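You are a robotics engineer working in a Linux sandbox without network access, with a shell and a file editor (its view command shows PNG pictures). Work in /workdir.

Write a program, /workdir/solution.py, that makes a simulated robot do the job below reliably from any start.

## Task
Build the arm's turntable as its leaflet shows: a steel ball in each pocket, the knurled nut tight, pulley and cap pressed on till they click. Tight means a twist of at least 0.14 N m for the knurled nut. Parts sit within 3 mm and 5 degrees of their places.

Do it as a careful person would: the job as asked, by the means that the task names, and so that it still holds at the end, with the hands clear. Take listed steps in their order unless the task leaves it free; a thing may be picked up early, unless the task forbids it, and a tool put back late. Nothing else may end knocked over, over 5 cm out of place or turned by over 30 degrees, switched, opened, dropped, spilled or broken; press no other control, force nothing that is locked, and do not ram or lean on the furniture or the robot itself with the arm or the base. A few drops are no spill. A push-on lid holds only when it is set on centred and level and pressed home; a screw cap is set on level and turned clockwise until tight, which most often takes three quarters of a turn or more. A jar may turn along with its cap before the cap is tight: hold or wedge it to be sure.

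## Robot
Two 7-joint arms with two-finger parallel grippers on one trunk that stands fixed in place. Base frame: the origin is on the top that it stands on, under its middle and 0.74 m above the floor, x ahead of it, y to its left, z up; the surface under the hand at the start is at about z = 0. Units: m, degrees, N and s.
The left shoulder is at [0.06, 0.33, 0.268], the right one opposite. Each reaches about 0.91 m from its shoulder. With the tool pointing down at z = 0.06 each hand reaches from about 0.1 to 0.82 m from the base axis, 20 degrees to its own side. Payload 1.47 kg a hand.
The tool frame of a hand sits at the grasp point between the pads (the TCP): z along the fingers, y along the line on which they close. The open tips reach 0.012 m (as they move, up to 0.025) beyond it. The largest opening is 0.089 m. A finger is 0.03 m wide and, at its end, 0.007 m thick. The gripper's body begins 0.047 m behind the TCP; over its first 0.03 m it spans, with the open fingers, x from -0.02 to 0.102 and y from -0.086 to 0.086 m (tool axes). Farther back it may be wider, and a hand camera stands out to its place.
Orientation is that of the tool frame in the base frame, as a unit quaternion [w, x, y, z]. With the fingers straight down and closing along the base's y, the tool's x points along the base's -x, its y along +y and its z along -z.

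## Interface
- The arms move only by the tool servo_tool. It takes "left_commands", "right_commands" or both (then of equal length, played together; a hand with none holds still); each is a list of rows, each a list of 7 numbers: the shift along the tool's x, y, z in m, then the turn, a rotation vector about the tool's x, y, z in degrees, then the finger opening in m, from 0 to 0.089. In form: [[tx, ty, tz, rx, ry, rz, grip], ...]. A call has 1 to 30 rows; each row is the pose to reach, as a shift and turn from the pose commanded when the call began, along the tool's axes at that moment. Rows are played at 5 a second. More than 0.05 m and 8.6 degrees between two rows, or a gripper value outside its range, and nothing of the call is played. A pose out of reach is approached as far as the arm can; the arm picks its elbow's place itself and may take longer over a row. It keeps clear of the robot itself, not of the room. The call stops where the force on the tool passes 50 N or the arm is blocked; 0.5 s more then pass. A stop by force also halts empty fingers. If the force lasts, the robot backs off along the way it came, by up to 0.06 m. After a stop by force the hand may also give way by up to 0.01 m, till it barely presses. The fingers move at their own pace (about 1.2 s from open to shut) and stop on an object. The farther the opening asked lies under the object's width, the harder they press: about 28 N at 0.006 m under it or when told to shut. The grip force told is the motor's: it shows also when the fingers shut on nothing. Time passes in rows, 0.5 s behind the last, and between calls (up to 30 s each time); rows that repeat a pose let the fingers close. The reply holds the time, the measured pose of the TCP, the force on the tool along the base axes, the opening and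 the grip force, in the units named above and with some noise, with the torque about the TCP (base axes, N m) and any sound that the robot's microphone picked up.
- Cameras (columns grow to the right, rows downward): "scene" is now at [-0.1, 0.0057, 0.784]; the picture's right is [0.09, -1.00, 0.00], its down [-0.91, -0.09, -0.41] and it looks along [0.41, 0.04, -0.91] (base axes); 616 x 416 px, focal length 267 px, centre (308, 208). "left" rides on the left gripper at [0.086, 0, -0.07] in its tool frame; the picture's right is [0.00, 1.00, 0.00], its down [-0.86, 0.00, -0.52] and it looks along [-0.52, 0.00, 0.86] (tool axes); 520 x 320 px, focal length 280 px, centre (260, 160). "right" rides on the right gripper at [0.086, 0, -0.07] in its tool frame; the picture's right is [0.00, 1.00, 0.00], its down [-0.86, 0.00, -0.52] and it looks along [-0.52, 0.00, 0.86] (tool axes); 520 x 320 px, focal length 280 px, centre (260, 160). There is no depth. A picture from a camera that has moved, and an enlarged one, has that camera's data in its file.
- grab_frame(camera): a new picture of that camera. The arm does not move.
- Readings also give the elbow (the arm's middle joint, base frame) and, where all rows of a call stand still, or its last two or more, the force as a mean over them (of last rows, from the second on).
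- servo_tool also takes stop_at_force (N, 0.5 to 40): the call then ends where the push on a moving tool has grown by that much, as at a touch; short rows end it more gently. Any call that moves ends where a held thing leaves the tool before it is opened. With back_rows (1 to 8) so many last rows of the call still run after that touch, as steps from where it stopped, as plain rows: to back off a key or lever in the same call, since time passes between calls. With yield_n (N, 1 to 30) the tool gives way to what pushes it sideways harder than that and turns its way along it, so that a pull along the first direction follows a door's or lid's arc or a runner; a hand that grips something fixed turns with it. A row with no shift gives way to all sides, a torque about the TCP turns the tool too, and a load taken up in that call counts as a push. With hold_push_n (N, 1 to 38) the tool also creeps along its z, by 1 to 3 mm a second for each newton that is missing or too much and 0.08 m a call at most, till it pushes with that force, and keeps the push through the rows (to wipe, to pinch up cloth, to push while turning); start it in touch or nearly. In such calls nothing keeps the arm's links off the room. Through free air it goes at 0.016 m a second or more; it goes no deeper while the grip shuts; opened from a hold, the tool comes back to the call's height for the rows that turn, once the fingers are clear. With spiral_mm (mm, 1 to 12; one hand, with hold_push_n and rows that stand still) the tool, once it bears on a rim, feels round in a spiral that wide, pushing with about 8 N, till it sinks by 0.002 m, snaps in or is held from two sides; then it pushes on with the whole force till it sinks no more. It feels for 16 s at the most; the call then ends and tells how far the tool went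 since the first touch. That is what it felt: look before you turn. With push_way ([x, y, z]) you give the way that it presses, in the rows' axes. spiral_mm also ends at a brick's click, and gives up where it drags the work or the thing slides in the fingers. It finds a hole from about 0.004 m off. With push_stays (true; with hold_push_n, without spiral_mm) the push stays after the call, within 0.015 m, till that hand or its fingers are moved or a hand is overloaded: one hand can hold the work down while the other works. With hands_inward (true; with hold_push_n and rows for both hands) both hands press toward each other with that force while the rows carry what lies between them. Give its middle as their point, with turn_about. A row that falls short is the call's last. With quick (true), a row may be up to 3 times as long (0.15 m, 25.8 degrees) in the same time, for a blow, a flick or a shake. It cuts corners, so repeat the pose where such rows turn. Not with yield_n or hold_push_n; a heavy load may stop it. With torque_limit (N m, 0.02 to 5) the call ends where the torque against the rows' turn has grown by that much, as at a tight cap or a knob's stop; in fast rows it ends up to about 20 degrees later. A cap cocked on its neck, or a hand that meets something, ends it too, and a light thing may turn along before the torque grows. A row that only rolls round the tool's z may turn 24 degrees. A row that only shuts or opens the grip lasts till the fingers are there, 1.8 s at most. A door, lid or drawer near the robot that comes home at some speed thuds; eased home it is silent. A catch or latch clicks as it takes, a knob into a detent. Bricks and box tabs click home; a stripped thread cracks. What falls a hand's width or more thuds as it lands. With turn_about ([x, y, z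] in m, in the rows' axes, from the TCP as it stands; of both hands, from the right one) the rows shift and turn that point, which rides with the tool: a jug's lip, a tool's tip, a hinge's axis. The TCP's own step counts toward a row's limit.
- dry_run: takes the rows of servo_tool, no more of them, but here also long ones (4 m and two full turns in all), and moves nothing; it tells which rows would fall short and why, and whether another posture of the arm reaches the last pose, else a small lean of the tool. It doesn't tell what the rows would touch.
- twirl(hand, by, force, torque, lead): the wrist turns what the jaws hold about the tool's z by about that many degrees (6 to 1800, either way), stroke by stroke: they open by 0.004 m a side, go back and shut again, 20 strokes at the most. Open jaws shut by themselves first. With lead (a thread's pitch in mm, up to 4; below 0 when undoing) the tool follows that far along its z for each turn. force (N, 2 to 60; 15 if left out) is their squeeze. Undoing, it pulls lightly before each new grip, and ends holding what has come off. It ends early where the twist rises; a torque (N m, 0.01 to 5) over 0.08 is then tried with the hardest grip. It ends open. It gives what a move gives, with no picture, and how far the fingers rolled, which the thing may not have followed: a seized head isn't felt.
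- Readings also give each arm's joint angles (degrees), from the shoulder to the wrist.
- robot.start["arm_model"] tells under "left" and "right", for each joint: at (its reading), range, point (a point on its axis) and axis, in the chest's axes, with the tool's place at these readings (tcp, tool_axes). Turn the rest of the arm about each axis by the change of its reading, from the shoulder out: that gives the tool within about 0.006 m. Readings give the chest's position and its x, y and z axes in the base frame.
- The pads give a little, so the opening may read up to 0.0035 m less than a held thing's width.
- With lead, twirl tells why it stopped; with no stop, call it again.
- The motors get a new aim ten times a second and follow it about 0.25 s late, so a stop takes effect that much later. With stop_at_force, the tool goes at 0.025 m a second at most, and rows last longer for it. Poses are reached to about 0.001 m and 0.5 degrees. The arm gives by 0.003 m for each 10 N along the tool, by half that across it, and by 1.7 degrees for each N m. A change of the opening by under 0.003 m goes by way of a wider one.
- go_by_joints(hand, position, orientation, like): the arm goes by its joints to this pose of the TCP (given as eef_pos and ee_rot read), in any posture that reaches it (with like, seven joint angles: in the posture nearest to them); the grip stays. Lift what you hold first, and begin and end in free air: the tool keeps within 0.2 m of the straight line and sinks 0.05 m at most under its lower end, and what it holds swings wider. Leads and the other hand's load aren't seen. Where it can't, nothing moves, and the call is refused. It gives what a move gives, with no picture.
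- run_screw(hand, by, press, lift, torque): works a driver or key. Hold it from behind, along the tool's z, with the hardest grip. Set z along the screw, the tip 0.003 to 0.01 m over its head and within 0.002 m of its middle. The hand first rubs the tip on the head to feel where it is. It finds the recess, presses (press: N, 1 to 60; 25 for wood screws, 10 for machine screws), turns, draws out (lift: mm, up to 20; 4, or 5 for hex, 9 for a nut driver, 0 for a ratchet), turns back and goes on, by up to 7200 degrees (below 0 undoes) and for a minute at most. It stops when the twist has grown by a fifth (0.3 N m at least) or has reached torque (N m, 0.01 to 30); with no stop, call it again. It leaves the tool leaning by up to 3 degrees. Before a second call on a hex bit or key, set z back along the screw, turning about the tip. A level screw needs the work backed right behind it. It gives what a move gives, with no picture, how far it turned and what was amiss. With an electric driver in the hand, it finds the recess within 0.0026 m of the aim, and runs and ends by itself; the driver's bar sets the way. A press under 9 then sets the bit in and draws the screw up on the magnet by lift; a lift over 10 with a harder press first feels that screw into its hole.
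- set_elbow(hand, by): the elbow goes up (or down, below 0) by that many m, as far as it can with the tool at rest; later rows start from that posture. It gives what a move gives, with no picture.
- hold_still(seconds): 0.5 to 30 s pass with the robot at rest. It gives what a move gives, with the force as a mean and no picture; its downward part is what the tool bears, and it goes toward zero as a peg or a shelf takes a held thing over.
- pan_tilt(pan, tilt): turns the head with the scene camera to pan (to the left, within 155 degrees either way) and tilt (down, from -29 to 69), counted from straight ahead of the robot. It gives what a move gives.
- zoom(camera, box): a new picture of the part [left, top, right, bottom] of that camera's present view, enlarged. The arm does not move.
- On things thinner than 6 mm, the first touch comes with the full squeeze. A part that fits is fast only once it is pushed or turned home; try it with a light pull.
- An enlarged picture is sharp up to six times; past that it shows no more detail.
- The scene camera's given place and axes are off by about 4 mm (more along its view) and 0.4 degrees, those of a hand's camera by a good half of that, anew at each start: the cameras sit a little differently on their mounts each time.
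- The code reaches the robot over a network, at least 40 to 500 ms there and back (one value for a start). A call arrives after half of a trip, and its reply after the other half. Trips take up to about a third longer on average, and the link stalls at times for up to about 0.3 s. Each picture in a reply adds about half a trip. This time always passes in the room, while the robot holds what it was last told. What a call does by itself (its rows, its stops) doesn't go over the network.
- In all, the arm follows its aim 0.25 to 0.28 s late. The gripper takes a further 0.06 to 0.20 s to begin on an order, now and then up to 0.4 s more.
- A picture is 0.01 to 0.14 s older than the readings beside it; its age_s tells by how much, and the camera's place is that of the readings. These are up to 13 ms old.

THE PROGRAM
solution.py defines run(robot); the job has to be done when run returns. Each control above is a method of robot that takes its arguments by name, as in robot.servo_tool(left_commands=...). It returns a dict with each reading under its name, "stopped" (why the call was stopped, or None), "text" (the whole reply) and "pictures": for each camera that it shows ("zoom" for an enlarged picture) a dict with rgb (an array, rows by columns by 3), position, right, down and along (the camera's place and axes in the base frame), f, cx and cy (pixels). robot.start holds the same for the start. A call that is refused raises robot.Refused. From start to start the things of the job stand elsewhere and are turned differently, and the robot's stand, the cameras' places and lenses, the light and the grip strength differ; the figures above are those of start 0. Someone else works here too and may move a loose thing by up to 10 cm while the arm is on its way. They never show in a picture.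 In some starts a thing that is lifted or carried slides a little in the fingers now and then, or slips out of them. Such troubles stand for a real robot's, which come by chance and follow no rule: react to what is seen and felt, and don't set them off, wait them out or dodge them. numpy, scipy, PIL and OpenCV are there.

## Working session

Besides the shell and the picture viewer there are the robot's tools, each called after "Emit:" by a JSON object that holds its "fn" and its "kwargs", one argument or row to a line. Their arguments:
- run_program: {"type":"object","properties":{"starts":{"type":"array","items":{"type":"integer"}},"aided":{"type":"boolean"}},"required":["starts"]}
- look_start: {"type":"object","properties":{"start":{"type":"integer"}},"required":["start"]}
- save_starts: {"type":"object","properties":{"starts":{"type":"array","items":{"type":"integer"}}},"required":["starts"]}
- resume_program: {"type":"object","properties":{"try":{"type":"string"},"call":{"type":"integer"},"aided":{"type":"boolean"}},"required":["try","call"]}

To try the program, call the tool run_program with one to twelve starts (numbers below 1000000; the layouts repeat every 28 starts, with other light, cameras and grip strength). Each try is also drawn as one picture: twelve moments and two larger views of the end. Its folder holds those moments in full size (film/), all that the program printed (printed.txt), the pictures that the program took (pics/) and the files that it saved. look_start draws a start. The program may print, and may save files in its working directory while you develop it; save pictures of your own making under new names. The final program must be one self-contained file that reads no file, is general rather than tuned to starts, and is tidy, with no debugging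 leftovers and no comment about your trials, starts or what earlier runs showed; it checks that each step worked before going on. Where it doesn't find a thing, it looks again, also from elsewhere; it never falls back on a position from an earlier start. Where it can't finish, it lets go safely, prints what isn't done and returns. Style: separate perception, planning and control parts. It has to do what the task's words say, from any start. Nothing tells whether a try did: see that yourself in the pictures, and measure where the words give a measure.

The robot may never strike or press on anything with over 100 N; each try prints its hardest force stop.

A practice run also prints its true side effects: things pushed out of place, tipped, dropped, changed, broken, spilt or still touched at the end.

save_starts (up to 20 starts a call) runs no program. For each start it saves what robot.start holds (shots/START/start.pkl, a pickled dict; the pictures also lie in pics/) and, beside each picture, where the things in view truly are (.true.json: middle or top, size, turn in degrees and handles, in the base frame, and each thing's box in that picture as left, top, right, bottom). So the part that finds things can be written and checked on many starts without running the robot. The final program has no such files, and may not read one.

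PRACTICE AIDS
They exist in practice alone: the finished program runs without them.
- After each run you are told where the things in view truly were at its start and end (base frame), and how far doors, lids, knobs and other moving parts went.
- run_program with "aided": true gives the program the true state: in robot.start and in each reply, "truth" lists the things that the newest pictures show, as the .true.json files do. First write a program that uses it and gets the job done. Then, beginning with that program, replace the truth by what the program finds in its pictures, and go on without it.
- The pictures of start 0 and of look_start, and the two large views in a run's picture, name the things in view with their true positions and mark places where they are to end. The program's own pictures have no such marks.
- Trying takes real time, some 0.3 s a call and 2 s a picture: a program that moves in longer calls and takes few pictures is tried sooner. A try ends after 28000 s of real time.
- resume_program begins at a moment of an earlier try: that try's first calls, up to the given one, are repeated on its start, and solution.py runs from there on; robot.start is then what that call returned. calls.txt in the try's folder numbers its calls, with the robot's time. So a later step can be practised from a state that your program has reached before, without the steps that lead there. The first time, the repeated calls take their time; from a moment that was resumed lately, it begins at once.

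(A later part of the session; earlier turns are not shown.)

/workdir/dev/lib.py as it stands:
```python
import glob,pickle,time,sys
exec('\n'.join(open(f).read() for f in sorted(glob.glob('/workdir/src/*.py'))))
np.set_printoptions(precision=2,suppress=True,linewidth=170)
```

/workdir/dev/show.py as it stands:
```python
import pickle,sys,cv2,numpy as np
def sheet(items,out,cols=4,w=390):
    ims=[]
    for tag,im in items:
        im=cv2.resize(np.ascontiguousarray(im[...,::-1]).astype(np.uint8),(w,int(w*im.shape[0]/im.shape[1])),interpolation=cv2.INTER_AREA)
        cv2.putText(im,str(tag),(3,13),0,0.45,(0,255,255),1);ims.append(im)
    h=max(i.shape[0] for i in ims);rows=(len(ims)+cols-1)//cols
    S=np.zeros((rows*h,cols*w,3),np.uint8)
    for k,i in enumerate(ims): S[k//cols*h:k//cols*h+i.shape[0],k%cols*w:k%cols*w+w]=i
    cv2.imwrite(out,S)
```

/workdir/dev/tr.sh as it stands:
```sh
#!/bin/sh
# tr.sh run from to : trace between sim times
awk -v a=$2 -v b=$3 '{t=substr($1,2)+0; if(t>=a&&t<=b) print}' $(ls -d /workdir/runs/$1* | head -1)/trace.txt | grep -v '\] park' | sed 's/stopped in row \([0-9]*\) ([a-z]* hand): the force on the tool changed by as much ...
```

Emit:
{"fn": "run_program", "kwargs": {
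  "starts": [0,3,6,8,12,13,32,35,38,39],
  "aided": true
}}

```text
start 0: the program ran to its end; ended at 1736 s after 667 calls; force stops 10, the hardest at 73 N; side effects: none; picture: runs/025_start0/film.png
truly, at the start (base frame, m): turntable base middle [0.225, 0.032, 0.046], turned 8.0 degrees; ball cage middle [0.209, 0.224, 0.009], turned 92.0 degrees; steel ball middle [0.268, -0.332, 0.01], turned 126.0 degrees; steel ball middle [0.114, -0.077, 0.01], turned 4.0 degrees; steel ball middle [0.425, -0.056, 0.01], turned -133.0 degrees; steel ball middle [0.341, -0.138, 0.014], turned -142.0 degrees; steel ball middle [0.413, -0.125, 0.01], turned -86.0 degrees; steel ball middle [0.337, -0.299, 0.01], turned 12.0 degrees; steel ball middle [0.334, -0.037, 0.01], turned -146.0 degrees; steel ball middle [0.404, -0.175, 0.01], turned -92.0 degrees; steel ball middle [0.045, -0.152, 0.01], turned -25.0 degrees; platter middle [0.378, 0.309, 0.014], turned 180.0 degrees; sealed bearing middle [0.439, -0.005, 0.005], turned -61.0 degrees; nylon spacer middle [0.387, -0.289, 0.007], turned 64.0 degrees; brass washer middle [0.289, -0.147, 0.01], turned -109.0 degrees; toothed pulley middle [0.344, 0.167, 0.007], turned -101.0 degrees
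truly, at the end (base frame, m): turntable base middle [0.225, 0.032, 0.046], turned 8.0 degrees; ball cage middle [0.224, 0.032, 0.025], turned 61.0 degrees; steel ball middle [0.231, -0.019, 0.025], turned -159.0 degrees; steel ball middle [0.189, 0.07, 0.025], turned -133.0 degrees; steel ball middle [0.25, 0.077, 0.025], turned -112.0 degrees; steel ball middle [0.26, -0.005, 0.025], turned -161.0 degrees; steel ball middle [0.218, 0.084, 0.025], turned -32.0 degrees; platter middle [0.225, 0.032, 0.049], turned 136.0 degrees; sealed bearing middle [0.225, 0.032, 0.062], turned -2.0 degrees; nylon spacer middle [0.225, 0.031, 0.074], turned 77.0 degrees; brass washer middle [0.224, 0.031, 0.082], turned -111.0 degrees; toothed pulley middle [0.225, 0.032, 0.05], turned -131.0 degrees; knurled nut middle [0.225, 0.032, 0.096], turned 175.0 degrees; encoder cap middle [0.687, 0.216, 0.01], turned 157.0 degrees; terminal block middle [0.342, 0.47, 0.011], turned -90.0 degrees; blue fuse middle [0.316, 0.405, 0.019], turned -90.0 degrees
[514] steel ball: it was not where it had been seen
[537] steel ball: it was not where it had been seen
[640] platter: it slid in the fingers
[1159] encoder cap: DROP
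[1292] encoder cap: it does not go down on the spindle
[1404] encoder cap: it does not go down on the spindle
[1533] encoder cap: it did not click
[1698] encoder cap: the left arm was stopped (stopped (left hand): the force on the tool passed its limit at 50 N (the readings are from after the stop); the commanded pose is now the measured one)
[1701] encoder cap: the left arm was stopped (stopped (left hand): the force on the tool passed its limit at 69 N (the readings are from after the stop); the commanded pose is now the measured one)
[1704] encoder cap: the left arm was stopped (stopped (left hand): the force on the tool passed its limit at 50 N (the readings are from after the stop); the commanded pose is now the measured one)
[1707] encoder cap: the left arm was stopped (stopped (left hand): the force on the tool passed its limit at 50 N (the readings are from after the stop); the commanded pose is now the measured one)
[1710] encoder cap: the left arm was stopped (stopped (left hand): the force on the tool passed its limit at 55 N (the readings are from after the stop); the commanded pose is now the measured one)
[1714] encoder cap: the left arm was stopped (stopped (left hand): the force on the tool passed its limit at 57 N (the readings are from after the stop); the commanded pose is now the measured one)
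[1717] encoder cap: the left arm was stopped (stopped (left hand): the force on the tool passed its limit at 51 N (the readings are from after the stop); the commanded pose is now the measured one)
[1720] encoder cap: the left arm was stopped (stopped (left hand): the force on the tool passed its limit at 64 N (the readings are from after the stop); the commanded pose is now the measured one)
[1724] encoder cap: the left arm was stopped (stopped (left hand): the force on the tool passed its limit at 73 N (the readings are from after the stop); the commanded pose is now the measured one)
[1727] encoder cap: the left arm was stopped (stopped (left hand): the force on the tool passed its limit at 50 N (the readings are from after the stop); the commanded pose is now the measured one)
[1727] Not done: encoder cap (the encoder cap could not be fitted).

start 3: the program ran to its end; ended at 1932 s after 852 calls; force stops 0; side effects: none; picture: runs/025_start3/film.png
truly, at the start (base frame, m): turntable base middle [0.191, -0.017, 0.046], turned -3.0 degrees; ball cage middle [0.28, 0.211, 0.009], turned 19.0 degrees; steel ball middle [0.374, 0.043, 0.01], turned -69.0 degrees; steel ball middle [0.33, 0.023, 0.01], turned 12.0 degrees; platter middle [0.458, 0.199, 0.014], turned -86.0 degrees; sealed bearing middle [0.494, -0.035, 0.005], turned 80.0 degrees; nylon spacer middle [0.343, -0.043, 0.007], turned -53.0 degrees; brass washer middle [0.358, -0.184, 0.006], turned -84.0 degrees; toothed pulley middle [0.418, -0.062, 0.007], turned 46.0 degrees; knurled nut middle [0.478, -0.226, 0.011], turned -115.0 degrees; encoder cap middle [0.433, -0.141, 0.007], turned -173.0 degrees; blue fuse middle [0.366, 0.355, 0.019], turned -90.0 degrees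; turntable leaflet middle [0.632, -0.115, 0.133], turned -89.0 degrees; thumb nut middle [0.448, 0.355, 0.007], turned -90.0 degrees; red fuse middle [0.308, 0.355, 0.019], turned -90.0 degrees; yellow fuse middle [0.25, 0.355, 0.019], turned -90.0 degrees
truly, at the end (base frame, m): turntable base middle [0.191, -0.016, 0.046], turned -3.0 degrees; ball cage middle [0.191, -0.017, 0.025], turned -39.0 degrees; steel ball middle [0.149, 0.016, 0.025], turned -33.0 degrees; steel ball middle [0.234, 0.012, 0.025], turned 74.0 degrees; steel ball middle [0.204, -0.068, 0.026], turned 102.0 degrees; steel ball middle [0.148, -0.045, 0.025], turned 87.0 degrees; steel ball middle [0.232, -0.049, 0.026], turned -144.0 degrees; steel ball middle [0.178, 0.033, 0.025], turned 79.0 degrees; platter middle [0.19, -0.016, 0.049], turned 4.0 degrees; sealed bearing middle [0.494, -0.035, 0.005], turned 80.0 degrees; nylon spacer middle [0.351, -0.047, 0.007], turned -55.0 degrees; brass washer middle [0.358, -0.184, 0.006], turned -84.0 degrees; toothed pulley middle [0.324, -0.046, 0.014], turned 101.0 degrees; knurled nut middle [0.478, -0.226, 0.011], turned -115.0 degrees; encoder cap middle [0.433, -0.141, 0.007], turned -173.0 degrees; terminal block middle [0.32, 0.42, 0.011], turned -90.0 degrees
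[643] pulley: DROP
[677] pulley: its outline does not show where it should
[736] pulley: its outline does not show where it should
[877] pulley: its outline does not show where it should
[990] pulley: its outline does not show where it should
[1035] pulley: its outline does not show where it should
[1189] pulley: its outline does not show where it should
[1394] pulley: its outline does not show where it should
[1452] pulley: its outline does not show where it should
[1579] pulley: its outline does not show where it should
[1640] pulley: its outline does not show where it should
[1763] pulley: its outline does not show where it should
[1809] pulley: its outline does not show where it should
[1922] pulley: its outline does not show where it should
[1922] Not done: pulley, bearing, spacer, washer, knurled nut, encoder cap (the pulley could not be fitted).

start 6: the program ran to its end; ended at 1115 s after 569 calls; force stops 0; side effects: none; picture: runs/025_start6/film.png
truly, at the start (base frame, m): turntable base middle [0.261, -0.035, 0.046], turned -83.0 degrees; ball cage middle [0.294, 0.225, 0.009], turned 179.0 degrees; steel ball middle [0.462, -0.019, 0.01], turned -153.0 degrees; steel ball middle [0.139, -0.168, 0.01], turned -140.0 degrees; steel ball middle [0.14, -0.085, 0.01], turned -58.0 degrees; steel ball middle [0.415, 0.013, 0.01], turned 105.0 degrees; steel ball middle [0.403, -0.3, 0.01], turned -14.0 degrees; steel ball middle [0.418, -0.037, 0.01], turned -83.0 degrees; steel ball middle [0.124, 0.002, 0.01], turned -18.0 degrees; steel ball middle [0.497, -0.284, 0.01], turned 30.0 degrees; steel ball middle [0.375, -0.08, 0.01], turned 18.0 degrees; steel ball middle [0.309, 0.1, 0.01], turned 87.0 degrees; platter middle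 [0.472, 0.219, 0.014], turned -73.0 degrees; sealed bearing middle [0.32, -0.318, 0.005], turned 127.0 degrees; nylon spacer middle [0.066, -0.174, 0.007], turned -17.0 degrees; brass washer middle [0.377, -0.188, 0.006], turned -85.0 degrees
truly, at the end (base frame, m): turntable base middle [0.261, -0.035, 0.046], turned -83.0 degrees; ball cage middle [0.261, -0.034, 0.025], turned -161.0 degrees; steel ball middle [0.31, -0.016, 0.025], turned -160.0 degrees; steel ball middle [0.23, -0.077, 0.025], turned 81.0 degrees; steel ball middle [0.292, -0.076, 0.026], turned -87.0 degrees; steel ball middle [0.263, -0.087, 0.025], turned -23.0 degrees; steel ball middle [0.212, -0.051, 0.025], turned 76.0 degrees; steel ball middle [0.311, -0.05, 0.026], turned 12.0 degrees; steel ball middle [0.231, 0.007, 0.025], turned 104.0 degrees; platter middle [0.261, -0.034, 0.049], turned -52.0 degrees; sealed bearing middle [0.261, -0.034, 0.062], turned 143.0 degrees; nylon spacer middle [0.103, -0.112, 0.01], turned -14.0 degrees; brass washer middle [0.377, -0.188, 0.006], turned -85.0 degrees; toothed pulley middle [0.261, -0.034, 0.05], turned -22.0 degrees; knurled nut middle [0.445, -0.1, 0.011], turned -118.0 degrees; encoder cap middle [0.257, -0.298, 0.007], turned 151.0 degrees
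[84] ball cage: the fingers did not close on it
[100] ball cage: it was not where it had been seen
[177] steel ball: DROP
[271] steel ball: it was not where it had been seen
[735] pulley: DROP
[858] spacer: DROP
[1102] Not done: spacer, washer, knurled nut, encoder cap (no spacer is to be seen).

start 8: the program ran to its end; ended at 439 s after 184 calls; force stops 0; side effects: none; picture: runs/025_start8/film.png
truly, at the start (base frame, m): turntable base middle [0.235, -0.037, 0.046], turned -179.0 degrees; ball cage middle [0.232, 0.149, 0.009], turned -174.0 degrees; steel ball middle [0.357, 0.017, 0.01], turned 78.0 degrees; steel ball middle [0.459, -0.029, 0.01], turned -36.0 degrees; steel ball middle [0.376, -0.031, 0.01], turned -86.0 degrees; steel ball middle [0.372, 0.109, 0.01], turned 108.0 degrees; steel ball middle [0.341, -0.174, 0.014], turned -135.0 degrees; steel ball middle [0.383, -0.091, 0.01], turned -178.0 degrees; steel ball middle [0.471, -0.254, 0.01], turned 3.0 degrees; steel ball middle [0.48, -0.107, 0.01], turned 150.0 degrees; steel ball middle [0.425, 0.127, 0.01], turned -4.0 degrees; platter middle [0.54, 0.207, 0.014], turned -109.0 degrees; sealed bearing middle [0.161, -0.17, 0.005], turned -35.0 degrees; brass washer middle [0.272, -0.211, 0.007], turned -87.0 degrees; toothed pulley middle [0.456, 0.054, 0.007], turned 44.0 degrees; knurled nut middle [0.473, -0.17, 0.011], turned -160.0 degrees
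truly, at the end (base frame, m): turntable base middle [0.235, -0.037, 0.046], turned -179.0 degrees; ball cage middle [0.302, -0.015, 0.036], turned 134.0 degrees; steel ball middle [0.418, 0.051, 0.01], turned 77.0 degrees; steel ball middle [0.459, -0.029, 0.01], turned -36.0 degrees; steel ball middle [0.376, -0.031, 0.01], turned -86.0 degrees; steel ball middle [0.372, 0.109, 0.01], turned 108.0 degrees; steel ball middle [0.341, -0.174, 0.014], turned -135.0 degrees; steel ball middle [0.383, -0.091, 0.01], turned -178.0 degrees; steel ball middle [0.471, -0.254, 0.01], turned 3.0 degrees; steel ball middle [0.271, -0.347, 0.01], turned -139.0 degrees; steel ball middle [0.48, -0.107, 0.01], turned 150.0 degrees; steel ball middle [0.425, 0.127, 0.01], turned -4.0 degrees; platter middle [0.54, 0.207, 0.014], turned -109.0 degrees; sealed bearing middle [0.161, -0.17, 0.005], turned -35.0 degrees; nylon spacer middle [0.201, -0.301, 0.007], turned -155.0 degrees; brass washer middle [0.272, -0.211, 0.007], turned -87.0 degrees
[78] ball cage: its outline does not show where it should
[126] ball cage: DROP
[426] Not done: ball cage, steel ball, platter, pulley, bearing, spacer, washer, knurled nut, encoder cap (no ball cage is to be seen).

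start 12: the program ran to its end; ended at 2115 s after 1012 calls; force stops 0; side effects: none; picture: runs/025_start12/film.png
truly, at the start (base frame, m): turntable base middle [0.32, -0.029, 0.046], turned -95.0 degrees; ball cage middle [0.203, 0.167, 0.009], turned 31.0 degrees; steel ball middle [0.184, -0.294, 0.01], turned 65.0 degrees; steel ball middle [0.457, -0.23, 0.01], turned 148.0 degrees; steel ball middle [0.335, -0.351, 0.01], turned -102.0 degrees; steel ball middle [0.233, -0.372, 0.01], turned -13.0 degrees; steel ball middle [0.437, -0.087, 0.01], turned -150.0 degrees; steel ball middle [0.208, 0.009, 0.01], turned 94.0 degrees; steel ball middle [0.151, -0.223, 0.01], turned 8.0 degrees; steel ball middle [0.313, -0.177, 0.014], turned 147.0 degrees; steel ball middle [0.2, -0.082, 0.01], turned 17.0 degrees; steel ball middle [0.293, -0.308, 0.01], turned 87.0 degrees; platter middle [0.618, 0.203, 0.014], turned 111.0 degrees; sealed bearing middle [0.489, -0.05, 0.005], turned -136.0 degrees; nylon spacer middle [0.51, -0.335, 0.007], turned -153.0 degrees; brass washer middle [0.359, -0.207, 0.007], turned -113.0 degrees
truly, at the end (base frame, m): turntable base middle [0.32, -0.029, 0.046], turned -95.0 degrees; ball cage middle [0.321, -0.029, 0.025], turned 15.0 degrees; steel ball middle [0.35, -0.072, 0.025], turned 135.0 degrees; steel ball middle [0.355, 0.012, 0.025], turned 121.0 degrees; steel ball middle [0.322, 0.023, 0.025], turned -125.0 degrees; steel ball middle [0.319, -0.081, 0.025], turned 82.0 degrees; steel ball middle [0.371, -0.015, 0.025], turned 103.0 degrees; platter middle [0.321, -0.029, 0.049], turned -42.0 degrees; sealed bearing middle [0.321, -0.029, 0.062], turned -31.0 degrees; nylon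 spacer middle [0.32, -0.029, 0.074], turned -102.0 degrees; brass washer middle [0.32, -0.029, 0.082], turned -123.0 degrees; toothed pulley middle [0.321, -0.029, 0.05], turned 43.0 degrees; knurled nut middle [0.32, -0.029, 0.096], turned -165.0 degrees; encoder cap middle [0.413, 0.026, 0.01], turned 0.0 degrees; terminal block middle [0.32, 0.42, 0.011], turned -90.0 degrees; terminal block middle [0.392, 0.42, 0.011], turned -90.0 degrees
[178] steel ball: DROP
[611] platter: it slid in the fingers
[1098] encoder cap: DROP
[1110] encoder cap: its outline does not show where it should
[1146] encoder cap: its outline does not show where it should
[1241] encoder cap: it was not where it had been seen
[1332] encoder cap: it was not where it had been seen
[1428] encoder cap: it was not where it had been seen
[1521] encoder cap: it was not where it had been seen
[1623] encoder cap: it was not where it had been seen
[1662] encoder cap: it was not where it had been seen
[1757] encoder cap: it was not where it had been seen
[1848] encoder cap: it was not where it had been seen
[1938] encoder cap: it was not where it had been seen
[2022] encoder cap: it was not where it had been seen
[2108] encoder cap: it was not where it had been seen
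[2108] Not done: encoder cap (the encoder cap could not be fitted).

start 13: the program ran to its end; ended at 1172 s after 549 calls; force stops 0; side effects: none; picture: runs/025_start13/film.png
truly, at the start (base frame, m): turntable base middle [0.313, 0.005, 0.046], turned -91.0 degrees; ball cage middle [0.168, 0.209, 0.009], turned -86.0 degrees; steel ball middle [0.224, 0.109, 0.01], turned 108.0 degrees; steel ball middle [0.169, -0.212, 0.01], turned 180.0 degrees; steel ball middle [0.318, 0.118, 0.01], turned 21.0 degrees; steel ball middle [0.403, -0.285, 0.01], turned -116.0 degrees; steel ball middle [0.223, -0.115, 0.01], turned 174.0 degrees; steel ball middle [0.123, -0.139, 0.01], turned 121.0 degrees; steel ball middle [0.32, -0.098, 0.01], turned 40.0 degrees; steel ball middle [0.456, 0.074, 0.01], turned -9.0 degrees; steel ball middle [0.118, 0.023, 0.01], turned -110.0 degrees; steel ball middle [0.347, -0.301, 0.01], turned -28.0 degrees; platter middle [0.513, 0.226, 0.014], turned -142.0 degrees; sealed bearing middle [0.498, -0.131, 0.005], turned 84.0 degrees; nylon spacer middle [0.437, -0.128, 0.007], turned 31.0 degrees; brass washer middle [0.355, -0.227, 0.007], turned -74.0 degrees
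truly, at the end (base frame, m): turntable base middle [0.313, 0.005, 0.046], turned -91.0 degrees; ball cage middle [0.313, 0.005, 0.025], turned -57.0 degrees; steel ball middle [0.265, 0.024, 0.025], turned 75.0 degrees; steel ball middle [0.28, -0.036, 0.025], turned 4.0 degrees; steel ball middle [0.31, -0.047, 0.025], turned 49.0 degrees; steel ball middle [0.341, -0.038, 0.025], turned 39.0 degrees; steel ball middle [0.315, 0.056, 0.025], turned 2.0 degrees; platter middle [0.313, 0.005, 0.049], turned -117.0 degrees; sealed bearing middle [0.313, 0.005, 0.062], turned 25.0 degrees; nylon spacer middle [0.313, 0.005, 0.074], turned 31.0 degrees; brass washer middle [0.313, 0.004, 0.082], turned -4.0 degrees; toothed pulley middle [0.313, 0.005, 0.05], turned 68.0 degrees; knurled nut middle [0.313, 0.005, 0.096], turned 87.0 degrees; encoder cap middle [0.313, 0.005, 0.106], turned 26.0 degrees; terminal block middle [0.32, 0.42, 0.011], turned -90.0 degrees; terminal block middle [0.392, 0.42, 0.011], turned -90.0 degrees
[274] steel ball: it was not where it had been seen
[640] pulley: DROP
[734] bearing: DROP
[797] spacer: DROP
[910] washer: DROP
[1166] The turntable is built.

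start 32: the program ran to its end; ended at 1383 s after 732 calls; force stops 0; side effects: none; picture: runs/025_start32/film.png
truly, at the start (base frame, m): turntable base middle [0.18, 0.01, 0.046], turned 117.0 degrees; ball cage middle [0.166, 0.196, 0.009], turned -177.0 degrees; steel ball middle [0.474, -0.315, 0.01], turned -2.0 degrees; steel ball middle [0.352, -0.358, 0.01], turned -30.0 degrees; steel ball middle [0.48, -0.179, 0.01], turned -85.0 degrees; steel ball middle [0.373, 0.025, 0.01], turned 146.0 degrees; steel ball middle [0.449, -0.05, 0.01], turned 14.0 degrees; steel ball middle [0.305, -0.082, 0.01], turned -57.0 degrees; steel ball middle [0.35, -0.1, 0.01], turned -87.0 degrees; platter middle [0.509, 0.232, 0.014], turned -1.0 degrees; sealed bearing middle [0.324, 0.056, 0.005], turned -5.0 degrees; nylon spacer middle [0.438, -0.228, 0.007], turned -14.0 degrees; brass washer middle [0.36, -0.204, 0.007], turned -115.0 degrees; toothed pulley middle [0.475, 0.052, 0.007], turned 24.0 degrees; knurled nut middle [0.184, -0.209, 0.011], turned -97.0 degrees; encoder cap middle [0.312, -0.324, 0.007], turned 172.0 degrees
truly, at the end (base frame, m): turntable base middle [0.18, 0.01, 0.046], turned 117.0 degrees; ball cage middle [0.18, 0.011, 0.025], turned 155.0 degrees; steel ball middle [0.204, -0.035, 0.025], turned -2.0 degrees; steel ball middle [0.129, 0.001, 0.025], turned 35.0 degrees; steel ball middle [0.188, 0.062, 0.025], turned -140.0 degrees; steel ball middle [0.23, 0.019, 0.025], turned -59.0 degrees; steel ball middle [0.172, -0.041, 0.025], turned -116.0 degrees; platter middle [0.18, 0.011, 0.049], turned -39.0 degrees; sealed bearing middle [0.18, 0.01, 0.062], turned -12.0 degrees; nylon spacer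 middle [0.18, 0.01, 0.074], turned -75.0 degrees; brass washer middle [0.181, 0.01, 0.082], turned -134.0 degrees; toothed pulley middle [0.18, 0.011, 0.05], turned 69.0 degrees; knurled nut middle [0.256, -0.041, 0.011], turned -141.0 degrees; encoder cap middle [0.312, -0.324, 0.007], turned 172.0 degrees; terminal block middle [0.32, 0.42, 0.011], turned -90.0 degrees; terminal block middle [0.392, 0.42, 0.011], turned -90.0 degrees
[79] ball cage: its outline does not show where it should
[98] ball cage: its outline does not show where it should
[163] ball cage: it slid in the fingers
[523] steel ball: the fingers met something on the way down
[760] spacer: DROP
[796] spacer: it has to be laid flat and gripped afresh
[916] washer: DROP
[1016] washer: it has to be laid flat and gripped afresh
[1082] knurled nut: the left arm refused: it found no way there; nothing moved
[1145] knurled nut: DROP
[1366] Not done: knurled nut, encoder cap (no knurled nut is to be seen).

start 35: the program ran to its end; ended at 485 s after 233 calls; force stops 0; side effects: none; picture: runs/025_start35/film.png
truly, at the start (base frame, m): turntable base middle [0.305, -0.024, 0.046], turned 11.0 degrees; ball cage middle [0.329, 0.221, 0.009], turned 39.0 degrees; steel ball middle [0.321, 0.089, 0.01], turned -80.0 degrees; steel ball middle [0.461, -0.217, 0.01], turned -158.0 degrees; steel ball middle [0.146, -0.048, 0.01], turned -42.0 degrees; steel ball middle [0.292, -0.195, 0.015], turned 72.0 degrees; steel ball middle [0.266, 0.092, 0.01], turned 31.0 degrees; steel ball middle [0.461, -0.067, 0.01], turned -9.0 degrees; steel ball middle [0.43, -0.126, 0.01], turned -82.0 degrees; steel ball middle [0.209, -0.033, 0.01], turned -73.0 degrees; steel ball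 middle [0.148, -0.116, 0.01], turned -48.0 degrees; steel ball middle [0.195, -0.08, 0.01], turned -84.0 degrees; platter middle [0.605, 0.219, 0.014], turned -50.0 degrees; sealed bearing middle [0.359, -0.331, 0.005], turned -150.0 degrees; nylon spacer middle [0.182, -0.35, 0.007], turned 114.0 degrees; brass washer middle [0.356, -0.171, 0.006], turned -113.0 degrees
truly, at the end (base frame, m): turntable base middle [0.305, -0.024, 0.046], turned 11.0 degrees; ball cage middle [0.31, 0.106, 0.023], turned 45.0 degrees; steel ball middle [0.319, 0.087, 0.009], turned -19.0 degrees; steel ball middle [0.461, -0.217, 0.01], turned -158.0 degrees; steel ball middle [0.146, -0.048, 0.01], turned -42.0 degrees; steel ball middle [0.292, -0.195, 0.015], turned 72.0 degrees; steel ball middle [0.26, 0.095, 0.01], turned 7.0 degrees; steel ball middle [0.461, -0.067, 0.01], turned -9.0 degrees; steel ball middle [0.43, -0.126, 0.01], turned -82.0 degrees; steel ball middle [0.209, -0.033, 0.01], turned -73.0 degrees; steel ball middle [0.148, -0.116, 0.01], turned -48.0 degrees; steel ball middle [0.195, -0.08, 0.01], turned -84.0 degrees; platter middle [0.605, 0.219, 0.014], turned -50.0 degrees; sealed bearing middle [0.359, -0.331, 0.005], turned -150.0 degrees; nylon spacer middle [0.182, -0.35, 0.007], turned 114.0 degrees; brass washer middle [0.356, -0.171, 0.006], turned -113.0 degrees
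[91] ball cage: DROP
[145] ball cage: its outline does not show where it should
[188] ball cage: its outline does not show where it should
[339] ball cage: it was not where it had been seen
[353] ball cage: it was not where it had been seen
[367] ball cage: it was not where it had been seen
[381] ball cage: it was not where it had been seen
[395] ball cage: it was not where it had been seen
[410] ball cage: it was not where it had been seen
[424] ball cage: it was not where it had been seen
[438] ball cage: it was not where it had been seen
[450] ball cage: it was not where it had been seen
[464] ball cage: it was not where it had been seen
[476] ball cage: it was not where it had been seen
[476] Not done: ball cage, steel ball, platter, pulley, bearing, spacer, washer, knurled nut, encoder cap (the ball cage could not be fitted).

start 38: the program ran to its end; ended at 624 s after 314 calls; force stops 0; side effects: none; picture: runs/025_start38/film.png
truly, at the start (base frame, m): turntable base middle [0.314, -0.408, 0.046], turned -90.0 degrees; ball cage middle [0.236, -0.185, 0.009], turned -136.0 degrees; steel ball middle [0.436, -0.641, 0.01], turned -24.0 degrees; steel ball middle [0.097, -0.527, 0.01], turned 137.0 degrees; steel ball middle [0.478, -0.445, 0.01], turned -17.0 degrees; steel ball middle [0.115, -0.691, 0.01], turned 33.0 degrees; steel ball middle [0.277, -0.742, 0.01], turned -124.0 degrees; steel ball middle [0.501, -0.535, 0.01], turned -171.0 degrees; steel ball middle [0.507, -0.602, 0.01], turned 152.0 degrees; steel ball middle [0.316, -0.563, 0.014], turned -21.0 degrees; steel ball middle [0.337, -0.726, 0.01], turned 167.0 degrees; platter middle [0.449, -0.183, 0.014], turned 133.0 degrees; sealed bearing middle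 [0.207, -0.363, 0.005], turned -166.0 degrees; brass washer middle [0.349, -0.612, 0.007], turned -89.0 degrees; toothed pulley middle [0.482, -0.365, 0.007], turned -42.0 degrees; knurled nut middle [0.427, -0.572, 0.011], turned 176.0 degrees
truly, at the end (base frame, m): turntable base middle [0.377, -0.345, 0.046], turned -93.0 degrees; ball cage middle [0.327, -0.257, 0.019], turned -148.0 degrees; steel ball middle [0.436, -0.641, 0.01], turned -24.0 degrees; steel ball middle [0.097, -0.527, 0.01], turned 137.0 degrees; steel ball middle [0.478, -0.445, 0.01], turned -17.0 degrees; steel ball middle [0.426, -0.469, 0.01], turned -124.0 degrees; steel ball middle [0.115, -0.691, 0.01], turned 33.0 degrees; steel ball middle [0.277, -0.742, 0.01], turned -124.0 degrees; steel ball middle [0.501, -0.535, 0.01], turned -171.0 degrees; steel ball middle [0.507, -0.602, 0.01], turned 152.0 degrees; steel ball middle [0.316, -0.563, 0.014], turned -21.0 degrees; steel ball middle [0.337, -0.726, 0.01], turned 167.0 degrees; platter middle [0.449, -0.183, 0.014], turned 133.0 degrees; sealed bearing middle [0.207, -0.363, 0.005], turned -166.0 degrees; nylon spacer middle [0.471, -0.492, 0.007], turned -1.0 degrees; brass washer middle [0.349, -0.612, 0.007], turned -89.0 degrees
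[96] ball cage: DROP
[107] ball cage: it was not where it had been seen
[124] ball cage: the fingers met something on the way down
[170] ball cage: the fingers met something on the way down
[203] ball cage: it was not where it had been seen
[223] ball cage: the fingers met something on the way down
[262] ball cage: its outline does not show where it should
[308] ball cage: the fingers met something on the way down
[370] ball cage: the fingers met something on the way down
[428] ball cage: the fingers met something on the way down
[488] ball cage: the fingers met something on the way down
[532] ball cage: the fingers met something on the way down
[584] ball cage: the fingers met something on the way down
[617] ball cage: it was not where it had been seen
[617] Not done: ball cage, steel ball, platter, pulley, bearing, spacer, washer, knurled nut, encoder cap (the ball cage could not be fitted).

start 39: the program ran to its end; ended at 1296 s after 658 calls; force stops 0; side effects: none; picture: runs/025_start39/film.png
truly, at the start (base frame, m): turntable base middle [0.363, -0.437, 0.046], turned -86.0 degrees; ball cage middle [0.135, -0.175, 0.009], turned -62.0 degrees; steel ball middle [0.256, -0.408, 0.01], turned 10.0 degrees; steel ball middle [0.453, -0.561, 0.01], turned -132.0 degrees; steel ball middle [0.119, -0.671, 0.01], turned -44.0 degrees; steel ball middle [0.153, -0.714, 0.01], turned -123.0 degrees; steel ball middle [0.424, -0.604, 0.01], turned -104.0 degrees; steel ball middle [0.382, -0.299, 0.01], turned 128.0 degrees; steel ball middle [0.218, -0.507, 0.01], turned 90.0 degrees; steel ball middle [0.262, -0.766, 0.01], turned -23.0 degrees; steel ball middle [0.491, -0.667, 0.01], turned 151.0 degrees; steel ball middle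 [0.13, -0.402, 0.01], turned 111.0 degrees; platter middle [0.469, -0.165, 0.014], turned -18.0 degrees; sealed bearing middle [0.541, -0.306, 0.005], turned 101.0 degrees; nylon spacer middle [0.338, -0.322, 0.007], turned 173.0 degrees; brass washer middle [0.292, -0.601, 0.01], turned -116.0 degrees
truly, at the end (base frame, m): turntable base middle [0.363, -0.437, 0.046], turned -86.0 degrees; ball cage middle [0.363, -0.437, 0.025], turned -122.0 degrees; steel ball middle [0.336, -0.479, 0.025], turned 55.0 degrees; steel ball middle [0.413, -0.449, 0.025], turned 115.0 degrees; steel ball middle [0.358, -0.384, 0.025], turned 87.0 degrees; platter middle [0.363, -0.437, 0.049], turned -80.0 degrees; sealed bearing middle [0.363, -0.437, 0.062], turned 56.0 degrees; nylon spacer middle [0.363, -0.437, 0.074], turned 156.0 degrees; brass washer middle [0.363, -0.437, 0.082], turned 0.0 degrees; toothed pulley middle [0.363, -0.437, 0.05], turned 163.0 degrees; knurled nut middle [0.311, -0.59, 0.021], turned 119.0 degrees; encoder cap middle [0.499, -0.547, 0.007], turned 96.0 degrees
[602] platter: its outline does not show where it should
[882] knurled nut: DROP
[1085] knurled nut: its outline does not show where it should
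[1282] Not done: knurled nut, encoder cap (no knurled nut is to be seen).
```

```bash
cd /workdir; grep -H "\] DROP" runs/025*/trace.txt | sed 's/runs.025_//; s/.trace.txt//' | cut -c1-200; tail -qn1 runs/025*/trace.txt | cut -c1-60; dev/tr.sh 025_start0 1525 1705 200 | grep -vE 'plan_grasp..right| pic |scene' | tail -32
```

```text
start0:[1159s c458] DROP encoder cap 11 [([265.0, -2.0, 7.0], 180)]
start12:[178s c88] DROP steel ball 96 [([117.0, -58.0, 10.0], 0), ([-7.0, -148.0, 14.0], 0), ([-112.0, -53.0, 10.0], 56)]
start12:[1098s c483] DROP encoder cap 85 []
start13:[640s c320] DROP pulley 56 []
start13:[734s c373] DROP bearing 72 [([76.0, -56.0, 5.0], 0)]
start13:[797s c414] DROP spacer 78 [([63.0, -78.0, 7.0], 0)]
start13:[910s c474] DROP washer 127 [([-87.0, 122.0, 2.0], 0)]
start3:[643s c296] DROP pulley 27 [([132.0, -30.0, 14.0], 165)]
start32:[760s c413] DROP spacer 43 [([45.0, -40.0, 49.0], 0)]
start32:[916s c498] DROP washer 28 [([48.0, -25.0, 45.0], 0)]
start32:[1145s c621] DROP knurled nut 107 [([76.0, -53.0, 11.0], 149)]
start35:[91s c53] DROP ball cage 111 [([5.0, 130.0, 23.0], 13)]
start38:[96s c55] DROP ball cage 94 [([-51.0, 87.0, 19.0], 9)]
start39:[882s c457] DROP knurled nut 97 [([-52.0, -153.0, 21.0], 90)]
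start6:[177s c93] DROP steel ball 9 [([-123.0, -134.0, 10.0], 0), ([-122.0, -51.0, 10.0], 0), ([153.0, 47.0, 10.0], 0), ([156.0, -3.0, 10.0], 0), ([-138.0, 36.0, 10.0], 0), ([85.0, -33.0, 10.0], 10), 
start6:[735s c378] DROP pulley 28 []
start6:[858s c446] DROP spacer 65 [([-117.0, -87.0, 10.0], 90)]
start8:[126s c66] DROP ball cage 51 [([67.0, 21.0, 36.0], 26)]
[1735s c667] real 4199.522621631622 cpu 268.106313208 MB 217
[2114s c1012] real 4668.881267547607 cpu 448.863132444 MB 26
[1172s c549] real 2711.8520908355713 cpu 239.179410057 MB 22
[1932s c852] real 4087.0918159484863 cpu 607.987643495 MB 27
[1383s c732] real 3175.9187757968903 cpu 351.71497357 MB 241
[485s c233] real 1046.999769449234 cpu 231.581264521 MB 230.
[624s c314] real 1310.2501308918 cpu 294.387567098 MB 247.29
[1296s c658] real 2884.7405259609222 cpu 380.907705322 MB 25
[1115s c569] real 2507.55398106575 cpu 280.767920274 MB 228.
[439s c184] real 921.4190378189087 cpu 190.215186647 MB 226.
[1684s c638]   go_by l 0  [100.3,154.5,240.5] [90,-0] F [-0.3,-0.3,-0.7] o 7.8 0.1 
[1684s c639]   detect []
[1684s c639] look_round  
[1689s c640]   go_by l 0  [500.8,-232.4,239.2] [90,-15] F [-0.1,0.4,0.2] o 7.8 0.1 
[1689s c641]   detect []
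[1689s c641] look_round  
[1692s c642]   go_by l 0  [504.6,-3.3,311.3] [89,-13] F [0.8,-0.2,-0.9] o 7.8 0.1 
[1694s c643]   go_by l 0  [550.6,218.1,239.3] [90,-15] F [0.5,0.7,-0.1] o 7.8 0.1 
[1694s c644]   detect [('cap',687,217,0.97)]
[1694s c644]   plan_grasp ('left',[687,216.7,0],(0,0,[-8,0,22.3],15.99,1.73))
[1694s c644]   plan_grasp ('right',[687,216.7,0],None)
[1694s c644] grasp left encoder cap
[1694s c644]   plan_grasp ('left',[687,216.7,0],(0,0,[-8,0,22.3],15.99,1.73))
[1698s c645]   go_by l 0  [640.2,212,163.6] [24,-2] F [-1.1,0.6,-0.6] o 7.8 0 stops so far: 1,the hardest at 50 N stopped (left hand): the force on the tool passed its limit at 50 N (the readings are 
[1698s c645] PRINT encoder cap: the left arm was stopped (stopped (left hand): the force on the tool passed its limit at 50 N (the readings are from after the stop); the commanded pose is now the meas
[1698s c645] clear_hands
[1699s c646]   servo l 1  [639.6,212.1,164.8] [24,-2] F [-3.2,-0.1,-0.2] o 14.7 0 stops so far: 1,the hardest at 50 N
[1699s c646]   plan_grasp ('left',[687,216.7,0],(0,0,[-8,0,22.3],15.78,1.73))
[1699s c646]   plan_grasp ('right',[687,216.7,0],None)
[1699s c646] grasp left encoder cap
[1699s c646]   plan_grasp ('left',[687,216.7,0],(0,0,[-8,0,22.3],15.78,1.73))
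[1701s c647]   go_by l 0  [648.5,217.6,158.2] [16,4] F [-0.5,0.5,-1] o 14.7 0 stops so far: 2,the hardest at 69 N stopped (left hand): the force on the tool passed its limit at 69 N (the readings are 
[1701s c647] PRINT encoder cap: the left arm was stopped (stopped (left hand): the force on the tool passed its limit at 69 N (the readings are from after the stop); the commanded pose is now the meas
[1701s c647] clear_hands
[1702s c648]   servo l 1  [648.6,219.4,159.5] [16,4] F [-2.4,-0.5,0.4] o 21.7 0.1 stops so far: 2,the hardest at 69 N
[1702s c648]   plan_grasp ('left',[687,216.7,0],(0,0,[-8,0,22.3],15.75,1.73))
[1702s c648]   plan_grasp ('right',[687,216.7,0],None)
[1702s c648] grasp left encoder cap
[1702s c648]   plan_grasp ('left',[687,216.7,0],(0,0,[-8,0,22.3],15.75,1.73))
[1704s c649]   go_by l 0  [650.7,222.4,158.7] [13,5] F [-0.2,-0.2,-0.1] o 21.7 0 stops so far: 3,the hardest at 69 N stopped (left hand): the force on the tool passed its limit at 50 N (the readings a
[1704s c649] PRINT encoder cap: the left arm was stopped (stopped (left hand): the force on the tool passed its limit at 50 N (the readings are from after the stop); the commanded pose is now the meas
[1704s c649] clear_hands
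```

```bash
cd /workdir && args=""; for s in 0 3 6 8 12 32 35 38 39; do n=$(grep -B1 "\] DROP" runs/025_start$s/trace.txt | grep " pic " | tail -1 | awk '{print $4}'); args="$args 025_start$s: $n"; done; echo $args; sed -i "s#s.run=sorted(glob.glob(f'/workdir/runs/{run}\*'))\[0\]#s.run=sorted(glob.glob(f'/workdir/runs/{run}*'),key=len)[0]#" dev/log.py; python3 dev/log.py 3 $args
```

```text
025_start0: 115 025_start3: 76 025_start6: 121 025_start8: 27 025_start12: 128 025_start32: 165 025_start35: 24 025_start38: 25 025_start39: 143
```

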